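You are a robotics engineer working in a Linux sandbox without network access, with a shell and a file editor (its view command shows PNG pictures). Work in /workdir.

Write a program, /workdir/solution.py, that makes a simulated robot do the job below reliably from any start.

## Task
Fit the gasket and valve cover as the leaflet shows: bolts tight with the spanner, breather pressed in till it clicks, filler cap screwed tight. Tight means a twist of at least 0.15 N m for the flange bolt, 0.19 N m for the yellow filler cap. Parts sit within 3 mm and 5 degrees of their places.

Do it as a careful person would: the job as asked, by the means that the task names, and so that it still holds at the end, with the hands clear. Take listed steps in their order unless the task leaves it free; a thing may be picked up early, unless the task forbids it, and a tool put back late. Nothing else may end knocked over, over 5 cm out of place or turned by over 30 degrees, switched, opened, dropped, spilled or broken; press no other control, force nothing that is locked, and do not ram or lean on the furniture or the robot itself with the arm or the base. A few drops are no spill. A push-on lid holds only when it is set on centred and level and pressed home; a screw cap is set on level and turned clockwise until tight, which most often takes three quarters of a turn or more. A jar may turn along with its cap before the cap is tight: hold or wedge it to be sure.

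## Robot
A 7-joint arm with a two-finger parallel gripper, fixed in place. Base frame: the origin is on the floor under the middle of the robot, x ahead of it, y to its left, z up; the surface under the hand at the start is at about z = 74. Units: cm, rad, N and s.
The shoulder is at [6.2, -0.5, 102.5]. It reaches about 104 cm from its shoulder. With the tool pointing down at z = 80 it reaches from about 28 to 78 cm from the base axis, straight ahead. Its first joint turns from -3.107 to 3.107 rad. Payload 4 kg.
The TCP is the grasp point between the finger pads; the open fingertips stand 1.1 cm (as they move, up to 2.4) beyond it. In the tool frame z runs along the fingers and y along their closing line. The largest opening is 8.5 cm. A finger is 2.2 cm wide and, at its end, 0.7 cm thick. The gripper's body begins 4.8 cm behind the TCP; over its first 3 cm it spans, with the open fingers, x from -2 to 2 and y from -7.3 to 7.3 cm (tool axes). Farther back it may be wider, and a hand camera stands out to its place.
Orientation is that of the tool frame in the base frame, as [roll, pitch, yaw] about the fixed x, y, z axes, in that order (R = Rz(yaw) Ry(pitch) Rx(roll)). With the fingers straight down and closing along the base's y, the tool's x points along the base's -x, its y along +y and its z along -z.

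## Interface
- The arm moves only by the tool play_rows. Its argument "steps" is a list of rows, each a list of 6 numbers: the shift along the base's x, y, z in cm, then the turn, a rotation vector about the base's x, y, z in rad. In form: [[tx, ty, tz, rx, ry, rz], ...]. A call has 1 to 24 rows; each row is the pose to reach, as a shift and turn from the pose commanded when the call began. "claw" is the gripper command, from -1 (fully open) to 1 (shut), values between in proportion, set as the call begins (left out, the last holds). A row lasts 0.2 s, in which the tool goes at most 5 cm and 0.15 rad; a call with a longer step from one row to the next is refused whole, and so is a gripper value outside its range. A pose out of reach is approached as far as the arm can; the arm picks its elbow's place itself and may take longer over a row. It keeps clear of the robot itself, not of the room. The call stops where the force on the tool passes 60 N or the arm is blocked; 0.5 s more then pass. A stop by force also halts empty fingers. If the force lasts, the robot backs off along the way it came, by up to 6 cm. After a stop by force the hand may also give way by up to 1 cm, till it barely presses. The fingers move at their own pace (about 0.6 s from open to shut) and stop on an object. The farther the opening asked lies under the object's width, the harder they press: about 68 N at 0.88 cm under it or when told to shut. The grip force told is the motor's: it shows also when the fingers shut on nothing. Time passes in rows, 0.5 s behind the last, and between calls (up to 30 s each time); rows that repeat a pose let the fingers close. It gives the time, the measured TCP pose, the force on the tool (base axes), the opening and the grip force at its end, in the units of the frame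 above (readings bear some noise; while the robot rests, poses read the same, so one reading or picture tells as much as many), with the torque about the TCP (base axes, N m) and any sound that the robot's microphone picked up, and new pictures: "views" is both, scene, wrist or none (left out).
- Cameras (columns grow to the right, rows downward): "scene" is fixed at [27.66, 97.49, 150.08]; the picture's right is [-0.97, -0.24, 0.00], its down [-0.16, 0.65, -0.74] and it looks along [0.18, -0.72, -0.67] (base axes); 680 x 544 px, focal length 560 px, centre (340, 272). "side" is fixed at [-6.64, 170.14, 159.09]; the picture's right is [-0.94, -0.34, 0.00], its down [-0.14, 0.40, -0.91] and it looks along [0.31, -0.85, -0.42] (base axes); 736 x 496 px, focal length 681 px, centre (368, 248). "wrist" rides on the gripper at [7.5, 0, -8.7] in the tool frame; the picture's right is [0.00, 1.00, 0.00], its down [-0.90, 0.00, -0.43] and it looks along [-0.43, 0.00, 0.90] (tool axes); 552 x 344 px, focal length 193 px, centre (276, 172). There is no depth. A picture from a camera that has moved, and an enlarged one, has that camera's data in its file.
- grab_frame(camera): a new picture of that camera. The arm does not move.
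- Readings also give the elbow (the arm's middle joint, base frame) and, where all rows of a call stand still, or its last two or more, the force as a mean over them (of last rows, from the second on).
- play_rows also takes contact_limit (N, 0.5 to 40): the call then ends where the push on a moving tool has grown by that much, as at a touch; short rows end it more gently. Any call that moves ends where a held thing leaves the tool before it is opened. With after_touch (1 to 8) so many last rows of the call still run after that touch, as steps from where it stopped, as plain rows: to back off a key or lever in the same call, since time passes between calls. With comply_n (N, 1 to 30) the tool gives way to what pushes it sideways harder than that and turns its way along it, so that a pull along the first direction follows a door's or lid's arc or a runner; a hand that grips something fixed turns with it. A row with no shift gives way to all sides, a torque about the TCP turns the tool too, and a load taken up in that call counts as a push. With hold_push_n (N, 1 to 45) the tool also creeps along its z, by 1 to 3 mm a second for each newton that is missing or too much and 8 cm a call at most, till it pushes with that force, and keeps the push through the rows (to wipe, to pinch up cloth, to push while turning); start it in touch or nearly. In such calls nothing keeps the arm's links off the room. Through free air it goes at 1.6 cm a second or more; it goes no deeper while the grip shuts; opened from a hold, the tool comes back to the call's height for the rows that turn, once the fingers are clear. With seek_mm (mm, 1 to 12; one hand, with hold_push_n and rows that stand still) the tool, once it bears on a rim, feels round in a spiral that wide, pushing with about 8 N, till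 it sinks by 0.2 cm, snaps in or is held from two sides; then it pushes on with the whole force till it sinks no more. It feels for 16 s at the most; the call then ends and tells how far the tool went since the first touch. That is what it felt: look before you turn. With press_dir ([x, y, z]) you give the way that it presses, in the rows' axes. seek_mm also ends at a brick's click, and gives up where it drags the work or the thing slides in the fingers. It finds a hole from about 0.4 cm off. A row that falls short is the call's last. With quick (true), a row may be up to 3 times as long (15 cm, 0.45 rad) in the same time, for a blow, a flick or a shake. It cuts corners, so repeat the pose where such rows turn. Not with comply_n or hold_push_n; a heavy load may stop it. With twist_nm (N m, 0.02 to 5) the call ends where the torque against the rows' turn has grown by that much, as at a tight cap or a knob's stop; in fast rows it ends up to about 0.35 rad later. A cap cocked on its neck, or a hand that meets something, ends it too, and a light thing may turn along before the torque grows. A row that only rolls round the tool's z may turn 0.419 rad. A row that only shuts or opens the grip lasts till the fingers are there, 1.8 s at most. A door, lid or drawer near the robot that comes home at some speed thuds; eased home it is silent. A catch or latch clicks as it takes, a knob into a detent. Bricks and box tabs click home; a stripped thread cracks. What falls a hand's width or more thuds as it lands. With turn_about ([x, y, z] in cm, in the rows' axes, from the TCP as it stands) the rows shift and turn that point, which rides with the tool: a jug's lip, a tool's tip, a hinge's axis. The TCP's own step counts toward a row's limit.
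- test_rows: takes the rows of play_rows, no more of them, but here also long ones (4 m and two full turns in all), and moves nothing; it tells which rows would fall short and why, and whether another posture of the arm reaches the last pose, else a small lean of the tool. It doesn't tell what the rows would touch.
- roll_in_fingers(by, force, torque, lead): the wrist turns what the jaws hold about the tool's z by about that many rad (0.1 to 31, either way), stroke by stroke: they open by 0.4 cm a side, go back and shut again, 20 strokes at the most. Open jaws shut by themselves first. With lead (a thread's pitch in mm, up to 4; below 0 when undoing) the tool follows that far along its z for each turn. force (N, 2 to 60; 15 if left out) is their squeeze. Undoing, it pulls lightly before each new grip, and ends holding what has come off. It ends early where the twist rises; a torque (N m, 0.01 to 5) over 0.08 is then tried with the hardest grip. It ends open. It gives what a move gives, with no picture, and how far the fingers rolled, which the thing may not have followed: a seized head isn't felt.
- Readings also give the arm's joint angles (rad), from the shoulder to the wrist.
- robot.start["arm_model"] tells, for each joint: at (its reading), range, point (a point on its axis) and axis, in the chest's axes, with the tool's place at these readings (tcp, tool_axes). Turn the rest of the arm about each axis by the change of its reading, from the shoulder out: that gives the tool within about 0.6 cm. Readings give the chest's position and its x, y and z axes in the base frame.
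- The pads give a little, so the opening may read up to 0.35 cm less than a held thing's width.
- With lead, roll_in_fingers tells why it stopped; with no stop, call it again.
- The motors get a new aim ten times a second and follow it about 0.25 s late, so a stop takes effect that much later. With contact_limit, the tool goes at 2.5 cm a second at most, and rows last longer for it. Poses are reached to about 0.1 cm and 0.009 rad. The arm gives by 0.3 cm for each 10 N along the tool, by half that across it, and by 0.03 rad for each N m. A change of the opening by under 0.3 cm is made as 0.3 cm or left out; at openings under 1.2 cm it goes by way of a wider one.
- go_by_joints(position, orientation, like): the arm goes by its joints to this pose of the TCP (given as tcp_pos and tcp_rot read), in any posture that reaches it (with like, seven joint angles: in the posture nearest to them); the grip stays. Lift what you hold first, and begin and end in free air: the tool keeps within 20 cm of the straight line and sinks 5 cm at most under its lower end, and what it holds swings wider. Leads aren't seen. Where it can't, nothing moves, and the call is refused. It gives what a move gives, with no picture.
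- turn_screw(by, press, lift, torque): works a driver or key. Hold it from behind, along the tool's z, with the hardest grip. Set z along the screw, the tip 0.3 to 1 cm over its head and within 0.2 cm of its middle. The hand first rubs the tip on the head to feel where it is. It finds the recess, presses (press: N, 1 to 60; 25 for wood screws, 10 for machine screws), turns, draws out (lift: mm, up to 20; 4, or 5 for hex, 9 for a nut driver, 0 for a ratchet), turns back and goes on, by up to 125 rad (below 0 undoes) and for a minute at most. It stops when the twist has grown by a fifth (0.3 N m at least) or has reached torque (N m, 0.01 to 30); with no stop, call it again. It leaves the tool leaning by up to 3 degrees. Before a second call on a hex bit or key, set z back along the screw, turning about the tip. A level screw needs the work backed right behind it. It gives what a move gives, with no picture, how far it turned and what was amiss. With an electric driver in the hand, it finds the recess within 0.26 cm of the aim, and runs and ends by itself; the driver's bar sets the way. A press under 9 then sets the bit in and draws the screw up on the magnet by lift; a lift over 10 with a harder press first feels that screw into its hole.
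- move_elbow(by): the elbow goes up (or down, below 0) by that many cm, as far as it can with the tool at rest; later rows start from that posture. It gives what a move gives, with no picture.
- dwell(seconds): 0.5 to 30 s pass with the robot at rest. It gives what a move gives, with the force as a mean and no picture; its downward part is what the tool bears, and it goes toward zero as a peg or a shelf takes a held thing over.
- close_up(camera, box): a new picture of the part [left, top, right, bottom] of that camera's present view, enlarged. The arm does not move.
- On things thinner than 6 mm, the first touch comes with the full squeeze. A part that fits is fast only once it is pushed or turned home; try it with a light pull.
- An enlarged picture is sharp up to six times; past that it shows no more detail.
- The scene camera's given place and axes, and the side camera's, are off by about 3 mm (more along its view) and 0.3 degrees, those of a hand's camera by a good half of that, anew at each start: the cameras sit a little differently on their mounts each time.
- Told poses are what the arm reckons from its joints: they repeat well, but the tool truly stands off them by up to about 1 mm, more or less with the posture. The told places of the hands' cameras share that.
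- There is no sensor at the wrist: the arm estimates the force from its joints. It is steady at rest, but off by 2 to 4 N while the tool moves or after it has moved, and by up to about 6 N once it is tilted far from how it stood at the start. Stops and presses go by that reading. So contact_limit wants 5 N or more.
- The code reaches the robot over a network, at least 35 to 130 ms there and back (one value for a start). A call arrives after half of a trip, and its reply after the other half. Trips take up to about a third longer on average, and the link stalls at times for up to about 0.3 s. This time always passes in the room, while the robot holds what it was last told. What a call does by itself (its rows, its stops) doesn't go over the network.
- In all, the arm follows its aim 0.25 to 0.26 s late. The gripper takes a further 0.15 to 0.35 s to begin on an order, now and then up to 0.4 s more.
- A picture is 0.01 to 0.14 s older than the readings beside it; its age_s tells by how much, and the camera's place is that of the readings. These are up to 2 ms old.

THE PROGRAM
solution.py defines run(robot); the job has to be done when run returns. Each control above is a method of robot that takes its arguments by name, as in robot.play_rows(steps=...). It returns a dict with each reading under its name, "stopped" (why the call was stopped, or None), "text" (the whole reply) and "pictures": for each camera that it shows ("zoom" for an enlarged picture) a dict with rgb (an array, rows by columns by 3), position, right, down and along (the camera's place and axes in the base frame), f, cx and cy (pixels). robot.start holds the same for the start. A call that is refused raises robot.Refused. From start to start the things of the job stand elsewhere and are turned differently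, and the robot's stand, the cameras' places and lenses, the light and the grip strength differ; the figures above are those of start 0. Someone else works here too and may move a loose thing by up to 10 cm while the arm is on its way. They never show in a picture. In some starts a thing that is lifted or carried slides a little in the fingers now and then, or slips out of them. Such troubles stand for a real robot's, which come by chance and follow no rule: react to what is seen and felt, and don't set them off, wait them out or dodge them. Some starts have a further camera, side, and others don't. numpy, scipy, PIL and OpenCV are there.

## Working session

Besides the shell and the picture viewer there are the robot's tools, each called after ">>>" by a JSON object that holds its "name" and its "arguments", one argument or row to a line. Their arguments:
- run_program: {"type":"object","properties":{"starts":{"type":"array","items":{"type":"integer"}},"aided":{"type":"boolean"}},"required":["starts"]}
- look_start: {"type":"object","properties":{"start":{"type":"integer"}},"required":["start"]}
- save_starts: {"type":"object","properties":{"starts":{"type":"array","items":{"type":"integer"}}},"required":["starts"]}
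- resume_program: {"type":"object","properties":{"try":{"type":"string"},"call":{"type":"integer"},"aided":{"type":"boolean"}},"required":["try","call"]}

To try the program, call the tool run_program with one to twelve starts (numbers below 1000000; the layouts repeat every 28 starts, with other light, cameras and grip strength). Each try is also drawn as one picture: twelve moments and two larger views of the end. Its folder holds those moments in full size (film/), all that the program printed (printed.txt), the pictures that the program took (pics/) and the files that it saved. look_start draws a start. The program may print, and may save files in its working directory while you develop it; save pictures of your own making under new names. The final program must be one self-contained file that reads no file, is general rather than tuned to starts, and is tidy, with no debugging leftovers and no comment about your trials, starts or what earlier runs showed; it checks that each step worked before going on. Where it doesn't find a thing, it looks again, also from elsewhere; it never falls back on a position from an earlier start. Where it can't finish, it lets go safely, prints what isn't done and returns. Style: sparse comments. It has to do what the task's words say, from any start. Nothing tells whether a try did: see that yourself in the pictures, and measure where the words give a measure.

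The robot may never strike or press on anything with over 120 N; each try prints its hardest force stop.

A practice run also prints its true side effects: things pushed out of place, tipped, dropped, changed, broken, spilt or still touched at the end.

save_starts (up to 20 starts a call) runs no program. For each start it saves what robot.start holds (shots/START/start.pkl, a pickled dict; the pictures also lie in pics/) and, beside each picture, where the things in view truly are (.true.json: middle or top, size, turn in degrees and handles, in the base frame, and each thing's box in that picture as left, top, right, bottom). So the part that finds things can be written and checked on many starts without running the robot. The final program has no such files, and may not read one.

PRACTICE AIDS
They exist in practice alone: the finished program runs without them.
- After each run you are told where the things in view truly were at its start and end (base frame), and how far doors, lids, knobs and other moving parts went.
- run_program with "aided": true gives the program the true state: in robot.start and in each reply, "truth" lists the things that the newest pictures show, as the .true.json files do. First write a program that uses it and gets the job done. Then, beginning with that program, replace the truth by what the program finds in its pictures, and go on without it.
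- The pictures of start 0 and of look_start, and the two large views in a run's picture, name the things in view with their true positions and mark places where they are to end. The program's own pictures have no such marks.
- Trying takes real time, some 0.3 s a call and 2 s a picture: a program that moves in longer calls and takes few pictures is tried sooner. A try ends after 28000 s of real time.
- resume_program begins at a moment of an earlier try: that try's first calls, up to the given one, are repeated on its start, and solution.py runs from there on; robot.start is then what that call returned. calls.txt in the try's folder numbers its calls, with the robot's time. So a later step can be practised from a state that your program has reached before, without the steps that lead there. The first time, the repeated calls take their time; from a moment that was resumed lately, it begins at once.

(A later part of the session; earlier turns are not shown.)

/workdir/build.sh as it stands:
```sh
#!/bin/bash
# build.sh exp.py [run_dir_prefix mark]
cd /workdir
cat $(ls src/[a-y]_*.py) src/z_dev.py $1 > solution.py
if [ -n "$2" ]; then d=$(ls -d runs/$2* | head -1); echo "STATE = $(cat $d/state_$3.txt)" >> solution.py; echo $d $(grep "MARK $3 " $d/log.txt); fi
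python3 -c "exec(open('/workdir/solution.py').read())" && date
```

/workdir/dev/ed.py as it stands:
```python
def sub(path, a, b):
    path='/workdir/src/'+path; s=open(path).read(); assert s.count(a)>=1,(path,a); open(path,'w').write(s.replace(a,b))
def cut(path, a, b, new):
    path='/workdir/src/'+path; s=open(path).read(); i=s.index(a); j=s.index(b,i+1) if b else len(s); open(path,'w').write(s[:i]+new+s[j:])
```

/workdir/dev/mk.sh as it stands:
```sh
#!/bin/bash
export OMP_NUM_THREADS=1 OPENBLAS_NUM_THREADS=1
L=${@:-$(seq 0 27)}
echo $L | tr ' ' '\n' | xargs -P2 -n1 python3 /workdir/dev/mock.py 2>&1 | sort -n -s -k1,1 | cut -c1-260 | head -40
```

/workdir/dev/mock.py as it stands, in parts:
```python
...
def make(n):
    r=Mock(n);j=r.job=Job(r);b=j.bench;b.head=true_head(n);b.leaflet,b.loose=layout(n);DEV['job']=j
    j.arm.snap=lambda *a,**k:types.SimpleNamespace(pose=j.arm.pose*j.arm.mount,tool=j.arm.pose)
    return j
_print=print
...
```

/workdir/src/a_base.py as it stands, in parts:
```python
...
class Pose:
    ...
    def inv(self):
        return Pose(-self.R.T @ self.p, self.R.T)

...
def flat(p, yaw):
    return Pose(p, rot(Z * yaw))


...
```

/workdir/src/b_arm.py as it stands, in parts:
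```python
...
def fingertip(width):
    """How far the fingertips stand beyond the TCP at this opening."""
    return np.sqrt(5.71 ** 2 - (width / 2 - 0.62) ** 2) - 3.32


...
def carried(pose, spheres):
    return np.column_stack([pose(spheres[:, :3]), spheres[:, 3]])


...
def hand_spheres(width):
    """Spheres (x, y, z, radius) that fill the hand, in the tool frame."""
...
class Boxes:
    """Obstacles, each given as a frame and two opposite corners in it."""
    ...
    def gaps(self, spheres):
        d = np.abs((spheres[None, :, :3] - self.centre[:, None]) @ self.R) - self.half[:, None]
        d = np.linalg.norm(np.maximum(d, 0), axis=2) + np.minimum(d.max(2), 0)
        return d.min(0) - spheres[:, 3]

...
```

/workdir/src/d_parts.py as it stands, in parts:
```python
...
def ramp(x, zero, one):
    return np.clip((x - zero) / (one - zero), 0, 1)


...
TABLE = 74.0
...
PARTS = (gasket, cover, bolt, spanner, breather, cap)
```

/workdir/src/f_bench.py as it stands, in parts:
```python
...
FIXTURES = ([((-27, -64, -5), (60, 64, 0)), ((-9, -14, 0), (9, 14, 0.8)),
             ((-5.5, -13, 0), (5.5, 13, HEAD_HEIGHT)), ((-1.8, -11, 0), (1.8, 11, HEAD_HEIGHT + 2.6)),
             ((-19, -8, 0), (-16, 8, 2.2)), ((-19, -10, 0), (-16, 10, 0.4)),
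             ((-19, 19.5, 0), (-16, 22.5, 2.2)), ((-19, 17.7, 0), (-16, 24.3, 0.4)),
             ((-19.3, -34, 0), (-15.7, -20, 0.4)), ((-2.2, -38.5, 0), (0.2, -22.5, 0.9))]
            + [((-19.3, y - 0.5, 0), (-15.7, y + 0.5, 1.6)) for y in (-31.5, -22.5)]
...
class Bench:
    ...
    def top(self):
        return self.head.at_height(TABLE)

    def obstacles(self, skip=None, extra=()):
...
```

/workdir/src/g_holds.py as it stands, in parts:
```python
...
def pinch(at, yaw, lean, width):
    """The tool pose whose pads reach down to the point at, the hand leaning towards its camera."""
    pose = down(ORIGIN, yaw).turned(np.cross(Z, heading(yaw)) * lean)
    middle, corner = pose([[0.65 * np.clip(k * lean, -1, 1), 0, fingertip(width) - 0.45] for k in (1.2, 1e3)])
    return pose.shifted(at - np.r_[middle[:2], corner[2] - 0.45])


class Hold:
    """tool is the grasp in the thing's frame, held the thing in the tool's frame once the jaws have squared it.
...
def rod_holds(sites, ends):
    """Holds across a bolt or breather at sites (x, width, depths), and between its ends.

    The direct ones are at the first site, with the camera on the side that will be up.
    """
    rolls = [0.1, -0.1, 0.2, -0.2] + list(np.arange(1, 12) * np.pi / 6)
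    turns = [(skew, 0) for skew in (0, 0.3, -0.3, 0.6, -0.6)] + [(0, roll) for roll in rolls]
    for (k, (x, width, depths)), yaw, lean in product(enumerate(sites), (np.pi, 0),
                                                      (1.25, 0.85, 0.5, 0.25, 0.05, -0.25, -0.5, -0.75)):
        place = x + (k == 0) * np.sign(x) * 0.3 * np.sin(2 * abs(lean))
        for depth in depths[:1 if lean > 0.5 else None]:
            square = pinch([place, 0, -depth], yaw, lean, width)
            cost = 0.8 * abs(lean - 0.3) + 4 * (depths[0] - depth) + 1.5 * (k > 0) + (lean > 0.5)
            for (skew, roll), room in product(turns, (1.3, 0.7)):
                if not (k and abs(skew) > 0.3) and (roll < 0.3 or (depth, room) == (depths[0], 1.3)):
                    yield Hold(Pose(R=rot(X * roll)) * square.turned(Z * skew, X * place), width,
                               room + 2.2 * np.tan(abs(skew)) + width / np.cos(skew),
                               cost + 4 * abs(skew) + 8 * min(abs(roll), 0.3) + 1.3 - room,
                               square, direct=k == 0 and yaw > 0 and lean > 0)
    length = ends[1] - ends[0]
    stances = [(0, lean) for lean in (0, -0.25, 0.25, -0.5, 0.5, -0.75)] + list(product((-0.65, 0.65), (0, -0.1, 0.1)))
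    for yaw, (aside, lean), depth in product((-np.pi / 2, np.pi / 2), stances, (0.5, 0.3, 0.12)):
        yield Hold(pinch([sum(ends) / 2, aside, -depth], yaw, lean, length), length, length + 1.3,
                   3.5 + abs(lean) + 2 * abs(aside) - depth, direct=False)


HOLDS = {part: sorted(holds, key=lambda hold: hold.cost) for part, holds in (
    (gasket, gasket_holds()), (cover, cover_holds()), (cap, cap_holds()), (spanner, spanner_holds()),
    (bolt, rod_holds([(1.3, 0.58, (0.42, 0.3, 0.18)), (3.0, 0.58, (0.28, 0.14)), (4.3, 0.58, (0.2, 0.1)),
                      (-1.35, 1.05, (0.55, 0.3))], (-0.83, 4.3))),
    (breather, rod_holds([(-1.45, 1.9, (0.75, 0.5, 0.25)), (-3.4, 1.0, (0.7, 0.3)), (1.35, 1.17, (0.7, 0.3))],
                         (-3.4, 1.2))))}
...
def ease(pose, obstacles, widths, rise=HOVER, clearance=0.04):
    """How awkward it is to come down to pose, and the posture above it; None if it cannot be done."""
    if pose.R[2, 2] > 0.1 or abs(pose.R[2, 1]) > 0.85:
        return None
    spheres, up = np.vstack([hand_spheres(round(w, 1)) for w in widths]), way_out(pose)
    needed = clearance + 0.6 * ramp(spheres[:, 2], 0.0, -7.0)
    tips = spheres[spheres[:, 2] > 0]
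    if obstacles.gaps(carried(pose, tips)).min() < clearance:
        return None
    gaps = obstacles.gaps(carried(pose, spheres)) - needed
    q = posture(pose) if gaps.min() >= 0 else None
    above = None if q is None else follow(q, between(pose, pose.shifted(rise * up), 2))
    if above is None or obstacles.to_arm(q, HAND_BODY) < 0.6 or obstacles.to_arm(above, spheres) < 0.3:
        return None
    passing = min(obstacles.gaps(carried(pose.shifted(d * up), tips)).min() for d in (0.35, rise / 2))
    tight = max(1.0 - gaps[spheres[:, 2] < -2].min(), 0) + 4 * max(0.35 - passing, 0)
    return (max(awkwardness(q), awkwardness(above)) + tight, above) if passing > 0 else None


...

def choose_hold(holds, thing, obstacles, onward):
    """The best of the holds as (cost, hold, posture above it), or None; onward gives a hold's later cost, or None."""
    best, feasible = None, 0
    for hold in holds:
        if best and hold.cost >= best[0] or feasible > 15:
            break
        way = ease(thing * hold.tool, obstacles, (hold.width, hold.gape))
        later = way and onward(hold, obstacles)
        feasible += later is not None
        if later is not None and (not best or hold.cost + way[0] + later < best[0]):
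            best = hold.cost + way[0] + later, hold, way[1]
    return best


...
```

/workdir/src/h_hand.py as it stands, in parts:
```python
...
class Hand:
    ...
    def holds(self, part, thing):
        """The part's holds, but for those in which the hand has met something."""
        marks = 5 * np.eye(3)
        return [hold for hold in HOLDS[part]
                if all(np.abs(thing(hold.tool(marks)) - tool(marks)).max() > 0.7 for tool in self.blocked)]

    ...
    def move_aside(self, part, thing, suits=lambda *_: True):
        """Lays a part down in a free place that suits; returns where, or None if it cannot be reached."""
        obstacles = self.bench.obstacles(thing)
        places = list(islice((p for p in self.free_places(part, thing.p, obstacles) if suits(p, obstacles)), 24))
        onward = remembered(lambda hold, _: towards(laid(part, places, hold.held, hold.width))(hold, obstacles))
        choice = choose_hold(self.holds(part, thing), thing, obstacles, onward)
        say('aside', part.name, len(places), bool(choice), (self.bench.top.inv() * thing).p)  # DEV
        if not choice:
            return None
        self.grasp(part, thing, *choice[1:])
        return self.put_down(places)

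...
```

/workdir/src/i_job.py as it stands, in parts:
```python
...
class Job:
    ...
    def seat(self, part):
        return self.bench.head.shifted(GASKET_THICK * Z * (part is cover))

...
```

```bash
cd /workdir && cat > /tmp/e.py <<'E'
import sys; sys.path.insert(0,'dev')
from ed import *
cut('g_holds.py','    stances = [','\n\nHOLDS =','''    for yaw, aside, lean, depth in product((-np.pi / 2, np.pi / 2), (0, -0.35, 0.35, -0.65, 0.65),
                                           (0, -0.12, 0.12, -0.25, 0.25, -0.37, 0.37, -0.5, 0.5, -0.75), (0.5, 0.33, 0.12)):
        tool = pinch([sum(ends) / 2, aside, -depth], yaw, lean, length)
        across, _, along = tool.inv().p
        if abs(across) < 0.8 and along < fingertip(length) - 0.03:
            yield Hold(tool, length, length + 1.3, 3.5 + abs(lean) + 2 * abs(aside) - depth, direct=False)
''')
E
python3 /tmp/e.py; cat > dev/mc.py <<'E'
import sys; ARG=sys.argv[1:]
__name__='x';exec(open('/workdir/dev/mock.py').read())
part=dict(bolt=bolt,breather=breather,cap=cap)[ARG[0]];rng=np.random.default_rng(0);res=[];t0=time.time()
while time.time()-t0<float(ARG[1]):
    n=int(rng.integers(28));j=make(n);b=j.bench
    sp=b.loose[spanner];b.loose={p:[] for p in PARTS};b.loose[spanner]=sp;b.fitted[cover]=[j.seat(cover)];ob=b.obstacles()
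    for _ in range(10):
        t=b.top*flat([rng.uniform(-24,8),rng.uniform(-18,45),-TABLE],rng.uniform(0,7))*part.rests[0]
        P=t(part.skin);P[:,2]=np.maximum(P[:,2],TABLE+.35);g=Boxes([(b.top,lo,hi) for lo,hi in FIXTURES[1:]]).gaps(np.column_stack([P,0*P[:,0]])).min()
        if g<0: continue
        if g>3: res.append((g,1));continue
        ok=any(ease(t*h.tool,ob,(h.width,h.gape)) for h in HOLDS[part]);res.append((g,ok))
        if not ok and g>.3: r=b.top.inv()*t;_print(n,r.p[:2].round(1),round(np.degrees(r.yaw)),round(g,2),end=' | ')
res=np.array(res);_print('\n',part.name,len(HOLDS[part]),[(lo,int(((res[:,0]>=lo)&(res[:,0]<hi)).sum()),round(res[(res[:,0]>=lo)&(res[:,0]<hi),1].mean(),2)) for lo,hi in ((0,.3),(.3,.6),(.6,1),(1,2),(2,3),(3,99))])
E
export OMP_NUM_THREADS=1; (python3 dev/mc.py bolt 150 > /tmp/o1 &  python3 dev/mc.py breather 100 > /tmp/o2; dev/mk.sh 4; wait); cat /tmp/o1 /tmp/o2 | sed 's/np.float64//g' | cut -c1-1800
```

```text
4 FAIL calls 158 sim 305 cpu 26 aside bolt 24 True [-14.27  -1.96   0.66] | aside bolt 24 False [-10.2   -1.36   0.66] | TROUBLE put in bolt 4: the bolt cannot be reached
25 [-0.6 15.1] -174 0.44 | 3 [ 6.4 15.5] 57 0.54 | 9 [ -0.9 -15.2] 173 0.42 | 22 [ 2.5 15.8] -6 1.1 | 6 [  2.2 -15.3] 8 0.48 | 23 [ 3.6 16.3] -1 1.63 | 27 [-10.5  -8.6] -85 0.9 | 17 [-0.3 17. ] 3 2.3 | 18 [  6.6 -15.6] -46 0.66 | 7 [-0.8 15.8] -167 0.68 | 17 [-1.9 15.3] 178 0.62 | 9 [  2.3 -16. ] 168 0.87 | 15 [-3.7 15.8] -168 0.64 | 17 [ 2.3 15.9] 0 1.29 | 23 [-10.3   5.4] -82 0.51 | 24 [  1.  -16.3] 163 0.8 | 24 [  3.6 -15. ] 6 0.32 | 23 [-20.1   0.6] 83 0.35 | 25 [ 3.5 15.4] -7 0.62 | 4 [  1.4 -15.3] 8 0.43 | 25 [  3.  -15.1] 6 0.4 | 18 [  5.7 -16.3] -70 1.37 | 0 [-10.2   6.3] 90 0.56 | 0 [-20.3   3.1] -80 0.31 | 24 [ -4.1 -15. ] 178 0.37 | 15 [ 3.9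 18.2] -135 1.06 | 22 [-0.9 15.4] 14 0.74 | 18 [-14.3   5.3] 105 0.32 | 
 bolt 2786 [(0, 159, (0.93)), (0.3, 182, (0.93)), (0.6, 242, (0.96)), (1, 485, (0.99)), (2, 426, (1.0)), (3, 2709, (1.0))]
9 [ 1.  17.6] 54 0.71 | 22 [ 2.5 15.8] -6 0.92 | 10 [ 5.  15.2] -17 0.41 | 22 [ 7.4 16.2] 2 1.27 | 10 [ 0.  16.4] 179 1.5 | 17 [-1.9 15.3] 178 0.32 | 17 [ 2.3 15.9] 0 1.04 | 10 [ 6.4 16.2] 4 1.12 | 
 breather 2218 [(0, 189, (0.99)), (0.3, 176, (0.99)), (0.6, 210, (0.99)), (1, 503, (0.99)), (2, 374, (1.0)), (3, 2334, (1.0))]
```

```bash
cd /workdir && cat > /tmp/b4.py <<'E'
__name__='x';exec(open('/workdir/dev/mock.py').read())
j=make(4);b=j.bench
b.loose[cover]=[];b.fitted[cover]=[j.seat(cover)];b.loose[gasket]=[]
t=b.loose[bolt][1];b.loose[bolt]=[t];ob=b.obstacles(t)
for yaw in (-np.pi/2,np.pi/2):
  for lean in (-.5,-.37,-.25,-.12,0,.12,.25,.37,.5):
    s=''
    for aside in (0,-.35,-.65):
        tool=pinch([1.735,aside,-.33],yaw,lean,5.13);pose=t*tool;sp=np.vstack([hand_spheres(5.1),hand_spheres(6.4)]);g=ob.gaps(carried(pose,sp))-.04-0.6 * ramp(sp[:, 2], 0.0, -7.0)
        B=sp[:,2]<-2;i=np.where(B,g,9).argmin()
        s+='| tip %.2f body %.2f %s %s'%(g[~B].min(),g[i],sp[i,[0,2]].round(),(tool.inv().p-Z*fingertip(5.13))[[0,2]].round(2))
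    if g[i]>-1.5:_print(round(yaw),lean,s)
E
python3 /tmp/b4.py; grep -n "measure bolt\|PIC" runs/024_start4/log.txt | tail -4
```

```text
-2 0.12 | tip -0.39 body -0.94 [-5. -9.] [ 0.12 -0.26]| tip -0.12 body -0.61 [-5. -9.] [-0.23 -0.22]| tip -0.12 body -0.33 [-5. -9.] [-0.53 -0.19]
-2 0.25 | tip -0.48 body 0.55 [-5. -9.] [ 0.25 -0.22]| tip -0.13 body 0.88 [-5. -9.] [-0.09 -0.14]| tip -0.13 body 1.17 [-5. -9.] [-0.38 -0.06]
-2 0.37 | tip -0.39 body 1.76 [-1. -3.] [ 0.38 -0.22]| tip -0.20 body 2.01 [-5. -9.] [ 0.05 -0.09]| tip -0.14 body 2.12 [-5. -9.] [-0.23  0.02]
-2 0.5 | tip -0.25 body 2.21 [-1. -3.] [ 0.51 -0.24]| tip -0.17 body 2.23 [ 1. -3.] [ 0.2  -0.07]| tip -0.15 body 1.97 [ 1. -3.] [-0.06  0.08]
2 -0.5 | tip -0.25 body 2.21 [ 1. -3.] [-0.51 -0.24]| tip -0.17 body 2.23 [-1. -3.] [-0.2  -0.07]| tip -0.15 body 1.97 [-1. -3.] [0.06 0.08]
2 -0.37 | tip -0.39 body 0.85 [  8. -10.] [-0.38 -0.22]| tip -0.20 body 1.04 [  8. -10.] [-0.05 -0.09]| tip -0.14 body 1.23 [  8. -10.] [0.23 0.02]
2 -0.25 | tip -0.48 body -0.23 [  8. -10.] [-0.25 -0.22]| tip -0.13 body -0.16 [  8. -10.] [ 0.09 -0.14]| tip -0.13 body -0.06 [  8. -10.] [ 0.38 -0.06]
2 -0.12 | tip -0.39 body -1.43 [  8. -10.] [-0.12 -0.26]| tip -0.12 body -1.08 [  8. -10.] [ 0.23 -0.22]| tip -0.12 body -1.08 [  8. -10.] [ 0.53 -0.19]
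287:PIC 61 wrist ['pictures', 'grasp', 'move_aside', 'take']
298:PIC 62 wrist ['pictures', 'measure', 'locate', 'take']
300:PIC 63 wrist ['pictures', 'measure', 'locate', 'take']
301:# measure bolt False 0.32 0.92 0.94 bol(0,0,2;85)
```

```bash
cd /workdir && cat > /tmp/e.py <<'E'
import sys; sys.path.insert(0,'dev')
from ed import *
sub('g_holds.py','-0.75), (0.5, 0.33, 0.12)):','-0.75), (0.5, 0.28, 0.12)):')
sub('g_holds.py','if passing > 0 else None','if passing > min(clearance, 0) else None')
sub('g_holds.py','def choose_hold(holds, thing, obstacles, onward):','def choose_hold(holds, thing, obstacles, onward, **options):')
sub('g_holds.py','way = ease(thing * hold.tool, obstacles, (hold.width, hold.gape))','way = ease(thing * hold.tool, obstacles, (hold.width, hold.gape), **options)')
sub('h_hand.py','''        choice = choose_hold(self.holds(part, thing), thing, obstacles, onward)
''','''        choose = partial(choose_hold, self.holds(part, thing), thing, obstacles, onward)
        choice = choose() or choose(clearance=-0.12)
''')
E
python3 /tmp/e.py; sed -i 's/(h.width,h.gape)) for h/(h.width,h.gape),clearance=-.12) for h/' dev/mc.py
export OMP_NUM_THREADS=1; (python3 dev/mc.py bolt 80 > /tmp/o1 &  dev/mk.sh 4; wait); cat /tmp/o1 | sed 's/np.float64//g' | cut -c1-1800
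```

```text
4 ok calls 354 sim 626 cpu 38 aside bolt 24 True [-14.27  -1.96   0.66] | aside bolt 24 True [-10.2   -1.36   0.66]
3 [ 6.4 15.5] 57 0.54 | 22 [ 2.5 15.8] -6 1.1 | 23 [ 3.6 16.3] -1 1.63 | 18 [  6.6 -15.6] -46 0.66 | 17 [ 2.3 15.9] 0 1.29 | 24 [  3.6 -15. ] 6 0.32 | 
 bolt 2778 [(0, 101, (0.96)), (0.3, 117, (0.98)), (0.6, 137, (0.99)), (1, 301, (0.99)), (2, 268, (1.0)), (3, 1700, (1.0))]
```

```bash
cd /workdir && cat exp/none.py && ./build.sh exp/none.py && (nohup dev/mk.sh > /tmp/mock_all.txt 2>&1 &)
```

```text
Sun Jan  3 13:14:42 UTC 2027
```

>>> {"name": "run_program", "arguments": {
  "starts": [4,5,9,19,25,26,27,3],
  "aided": true
}}

```text
start 4: the program ran to its end; ended at 1996 s after 722 calls; force stops 0; side effects: none; picture: runs/026_start4/film.png
truly, at the start (base frame, cm): cork gasket middle [61.0, -20.5, 75.5], turned -90.0 degrees; small valve cover middle [65.0, 35.0, 76.7], turned 175.0 degrees; flange bolt middle [47.6, 6.3, 74.5], turned -161.0 degrees; flange bolt middle [51.9, 6.8, 74.5], turned -22.0 degrees; flange bolt middle [50.5, 22.2, 74.5], turned 134.0 degrees; flange bolt middle [39.4, 17.4, 74.5], turned -157.0 degrees; breather valve middle [40.2, 36.0, 74.9], turned 101.0 degrees; yellow filler cap middle [42.8, 25.4, 75.7], turned 51.0 degrees
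truly, at the end (base frame, cm): cork gasket middle [61.9, 9.9, 81.9], turned -90.0 degrees; small valve cover middle [62.0, 10.0, 84.8], turned -90.0 degrees; flange bolt middle [55.6, 0.5, 83.8], turned 23.0 degrees; flange bolt middle [68.4, 15.5, 83.8], turned -151.0 degrees; flange bolt middle [68.4, 4.5, 83.8], turned 58.0 degrees; flange bolt middle [55.6, 19.5, 83.8], turned -92.0 degrees; breather valve middle [61.9, 1.5, 87.2], turned -105.0 degrees; yellow filler cap middle [62.0, 18.2, 87.3], turned 60.0 degrees; combination spanner middle [44.4, -17.0, 75.8], turned -90.0 degrees
DONE 5 the bolt was not gripped

start 5: the program ran to its end; ended at 2041 s after 786 calls; force stops 0; side effects: none; picture: runs/026_start5/film.png
truly, at the start (base frame, cm): cork gasket middle [66.0, -10.5, 75.5], turned -90.0 degrees; small valve cover middle [67.9, 52.4, 76.7], turned -104.0 degrees; flange bolt middle [42.3, 19.9, 74.3], turned -175.0 degrees; flange bolt middle [44.5, 38.3, 74.5], turned 157.0 degrees; flange bolt middle [43.6, 8.6, 74.5], turned 43.0 degrees; flange bolt middle [46.0, 30.4, 74.5], turned 178.0 degrees; breather valve middle [46.8, 35.8, 74.9], turned -130.0 degrees; yellow filler cap middle [46.9, 56.8, 75.7], turned -176.0 degrees; combination spanner middle [49.5, -7.0, 75.8], turned -90.0 degrees
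truly, at the end (base frame, cm): cork gasket middle [67.0, 19.9, 81.9], turned -90.0 degrees; small valve cover middle [67.1, 19.9, 84.8], turned -90.0 degrees; flange bolt middle [73.4, 14.5, 83.8], turned 55.0 degrees; flange bolt middle [73.4, 25.5, 83.8], turned -71.0 degrees; flange bolt middle [60.6, 10.5, 83.8], turned -40.0 degrees; flange bolt middle [60.6, 29.5, 83.8], turned -34.0 degrees; breather valve middle [67.1, 11.4, 87.2], turned 124.0 degrees; yellow filler cap middle [67.1, 28.1, 87.3], turned 0.0 degrees; combination spanner middle [49.5, -7.1, 75.8], turned -90.0 degrees; leaflet middle [89.0, 13.9, 87.3], turned -102.0 degrees
DONE

start 9: the program ran to its end; ended at 683 s after 328 calls; force stops 0; side effects: none; picture: runs/026_start9/film.png
truly, at the start (base frame, cm): cork gasket middle [71.0, -15.5, 75.5], turned -90.0 degrees; small valve cover middle [74.4, 41.1, 76.7], turned 8.0 degrees; flange bolt middle [54.5, 39.5, 74.7], turned 43.0 degrees; flange bolt middle [53.8, 44.7, 74.5], turned -100.0 degrees; flange bolt middle [46.9, 38.9, 74.4], turned -91.0 degrees; flange bolt middle [60.1, 26.1, 74.5], turned -144.0 degrees; breather valve middle [51.2, 55.5, 74.9], turned 102.0 degrees; yellow filler cap middle [50.4, 26.1, 75.7], turned -125.0 degrees; combination spanner middle [54.5, -12.0, 75.8], turned -90.0 degrees
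truly, at the end (base frame, cm): cork gasket middle [72.0, 15.0, 82.0], turned -90.0 degrees; small valve cover middle [72.0, 14.9, 84.8], turned -90.0 degrees; flange bolt middle [54.5, 39.5, 74.7], turned 43.0 degrees; flange bolt middle [53.8, 44.7, 74.5], turned -100.0 degrees; flange bolt middle [46.9, 38.9, 74.4], turned -91.0 degrees; flange bolt middle [60.1, 26.1, 74.5], turned -144.0 degrees; breather valve middle [51.2, 55.5, 74.9], turned 102.0 degrees; yellow filler cap middle [50.4, 26.1, 75.7], turned -125.0 degrees; combination spanner middle [54.5, -12.0, 75.8], turned -90.0 degrees
FAILED at lay the cover 3 the arm could not rise; 3 the cover does not lie on its seat; 3 the cover was not found; 3 the cover was not found

start 19: the program ran to its end; ended at 2447 s after 914 calls; force stops 1, the hardest at 60 N; side effects: none; picture: runs/026_start19/film.png
truly, at the start (base frame, cm): cork gasket middle [71.0, -25.5, 75.5], turned -90.0 degrees; small valve cover middle [78.6, 43.8, 76.7], turned 52.0 degrees; flange bolt middle [57.3, 29.8, 74.7], turned -45.0 degrees; flange bolt middle [71.5, 23.5, 74.5], turned -54.0 degrees; flange bolt middle [56.4, -7.8, 74.5], turned 147.0 degrees; flange bolt middle [62.5, 0.6, 74.9], turned -171.0 degrees; breather valve middle [55.4, 41.1, 74.9], turned -21.0 degrees; yellow filler cap middle [50.1, 18.0, 75.7], turned 169.0 degrees
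truly, at the end (base frame, cm): cork gasket middle [72.0, 5.0, 81.9], turned -90.0 degrees; small valve cover middle [72.0, 5.0, 84.8], turned -90.0 degrees; flange bolt middle [65.6, 14.5, 83.8], turned 68.0 degrees; flange bolt middle [65.6, -4.5, 83.8], turned 29.0 degrees; flange bolt middle [78.4, -0.5, 83.8], turned 134.0 degrees; flange bolt middle [78.4, 10.5, 83.8], turned -175.0 degrees; breather valve middle [72.0, -3.5, 87.2], turned 179.0 degrees; yellow filler cap middle [72.0, 13.2, 87.3], turned -14.0 degrees; combination spanner middle [54.4, -22.0, 75.8], turned -90.0 degrees
DONE 3 the cover does not come free; 3 the arm could not rise; 3 the cover does not come free; 3 the arm could not rise; 7 the bolt was not gripped; 7 the bolt was not gripped; 7 the bolt slipped out of the fingers

start 25: the program ran to its end; ended at 1745 s after 581 calls; force stops 0; side effects: none; picture: runs/026_start25/film.png
truly, at the start (base frame, cm): cork gasket middle [61.0, -15.5, 75.5], turned -90.0 degrees; small valve cover middle [67.3, 44.2, 76.7], turned 79.0 degrees; flange bolt middle [50.2, 7.8, 74.5], turned 100.0 degrees; flange bolt middle [48.0, 13.3, 74.5], turned 178.0 degrees; flange bolt middle [40.6, 1.8, 74.5], turned -158.0 degrees; flange bolt middle [45.9, 27.7, 74.5], turned -143.0 degrees; breather valve middle [41.3, 42.8, 74.9], turned -21.0 degrees; yellow filler cap middle [49.4, 43.7, 75.7], turned 70.0 degrees; combination spanner middle [44.5, -12.0, 75.8], turned -90.0 degrees
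truly, at the end (base frame, cm): cork gasket middle [62.0, 14.9, 81.9], turned -90.0 degrees; small valve cover middle [62.0, 15.0, 84.8], turned -90.0 degrees; flange bolt middle [68.4, 20.5, 83.8], turned -61.0 degrees; flange bolt middle [55.6, 5.5, 83.8], turned -85.0 degrees; flange bolt middle [55.6, 24.5, 83.8], turned -77.0 degrees; flange bolt middle [68.4, 9.5, 83.8], turned 80.0 degrees; breather valve middle [62.0, 6.5, 87.2], turned -90.0 degrees; yellow filler cap middle [61.9, 23.2, 87.3], turned 60.0 degrees; combination spanner middle [44.5, -12.1, 75.8], turned -90.0 degrees
DONE

start 26: the program ran to its end; ended at 1687 s after 591 calls; force stops 0; side effects: none; picture: runs/026_start26/film.png
truly, at the start (base frame, cm): cork gasket middle [61.0, -15.5, 75.5], turned -90.0 degrees; small valve cover middle [62.0, 52.1, 76.7], turned 82.0 degrees; flange bolt middle [44.7, 25.1, 74.7], turned 145.0 degrees; flange bolt middle [59.8, 35.5, 74.5], turned 62.0 degrees; flange bolt middle [49.7, 16.1, 74.5], turned 144.0 degrees; flange bolt middle [48.6, 31.7, 74.5], turned -29.0 degrees; breather valve middle [38.2, 25.9, 74.9], turned -103.0 degrees; yellow filler cap middle [43.7, 53.1, 75.7], turned -77.0 degrees
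truly, at the end (base frame, cm): cork gasket middle [62.0, 15.0, 81.9], turned -90.0 degrees; small valve cover middle [62.0, 14.9, 84.8], turned -90.0 degrees; flange bolt middle [68.4, 20.5, 83.8], turned -107.0 degrees; flange bolt middle [68.4, 9.5, 83.8], turned 109.0 degrees; flange bolt middle [55.6, 5.5, 83.8], turned 94.0 degrees; flange bolt middle [55.6, 24.5, 83.8], turned -46.0 degrees; breather valve middle [62.0, 6.4, 87.3], turned -90.0 degrees; yellow filler cap middle [62.0, 23.1, 87.3], turned 0.0 degrees; combination spanner middle [44.5, -12.1, 75.8], turned -90.0 degrees
DONE

start 27: the program ran to its end; ended at 3185 s after 1239 calls; force stops 0; side effects: none; picture: runs/026_start27/film.png
truly, at the start (base frame, cm): cork gasket middle [56.0, -20.5, 75.5], turned -90.0 degrees; small valve cover middle [60.6, 41.5, 76.7], turned -94.0 degrees; flange bolt middle [42.4, -3.5, 74.5], turned -20.0 degrees; flange bolt middle [51.8, -5.7, 74.5], turned -85.0 degrees; flange bolt middle [45.0, 12.6, 74.5], turned -169.0 degrees; flange bolt middle [44.9, -5.3, 74.5], turned -118.0 degrees; breather valve middle [40.8, 24.4, 74.9], turned -90.0 degrees; yellow filler cap middle [46.7, 36.3, 75.7], turned -13.0 degrees; combination spanner middle [39.5, -17.0, 75.8], turned -90.0 degrees; leaflet middle [82.6, 5.5, 87.3], turned -86.0 degrees
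truly, at the end (base frame, cm): cork gasket middle [56.9, 9.9, 81.9], turned -90.0 degrees; small valve cover middle [57.0, 10.1, 84.8], turned -90.0 degrees; flange bolt middle [50.6, 0.5, 83.8], turned -47.0 degrees; flange bolt middle [63.4, 15.5, 83.8], turned 132.0 degrees; flange bolt middle [50.6, 19.5, 83.8], turned -60.0 degrees; flange bolt middle [63.4, 4.5, 83.8], turned 44.0 degrees; breather valve middle [57.0, 1.5, 87.3], turned -90.0 degrees; yellow filler cap middle [57.0, 18.3, 87.3], turned 0.0 degrees; combination spanner middle [39.5, -17.0, 75.8], turned -90.0 degrees
DONE 9 the bolt did not come tight; 9 the spanner was not gripped; 10 the spanner cannot be brought to a bolt; 10 the spanner slipped out of the fingers

start 3: the program ran to its end; ended at 2323 s after 862 calls; force stops 0; side effects: none; picture: runs/026_start3/film.png
truly, at the start (base frame, cm): cork gasket middle [66.0, -5.5, 75.5], turned -90.0 degrees; small valve cover middle [68.7, 53.0, 76.7], turned 71.0 degrees; flange bolt middle [51.3, 12.5, 74.5], turned -114.0 degrees; flange bolt middle [53.7, 58.8, 74.5], turned -152.0 degrees; flange bolt middle [55.9, 26.4, 74.5], turned -175.0 degrees; flange bolt middle [52.7, 37.8, 74.5], turned 167.0 degrees; breather valve middle [54.1, 47.1, 74.9], turned -180.0 degrees; yellow filler cap middle [43.8, 39.5, 75.7], turned -80.0 degrees
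truly, at the end (base frame, cm): cork gasket middle [67.0, 24.9, 81.9], turned -90.0 degrees; small valve cover middle [67.0, 24.9, 84.8], turned -90.0 degrees; flange bolt middle [60.6, 34.5, 83.8], turned 94.0 degrees; flange bolt middle [60.6, 15.5, 83.8], turned 153.0 degrees; flange bolt middle [73.4, 30.5, 83.8], turned -95.0 degrees; flange bolt middle [73.4, 19.5, 83.8], turned 104.0 degrees; breather valve middle [67.0, 16.4, 87.2], turned -90.0 degrees; yellow filler cap middle [66.9, 33.1, 87.3], turned -150.0 degrees; combination spanner middle [49.4, -2.0, 75.8], turned -90.0 degrees
DONE 6 the bolt slipped out of the fingers; 6 the bolt slipped out of the fingers; 6 the bolt slipped out of the fingers
```

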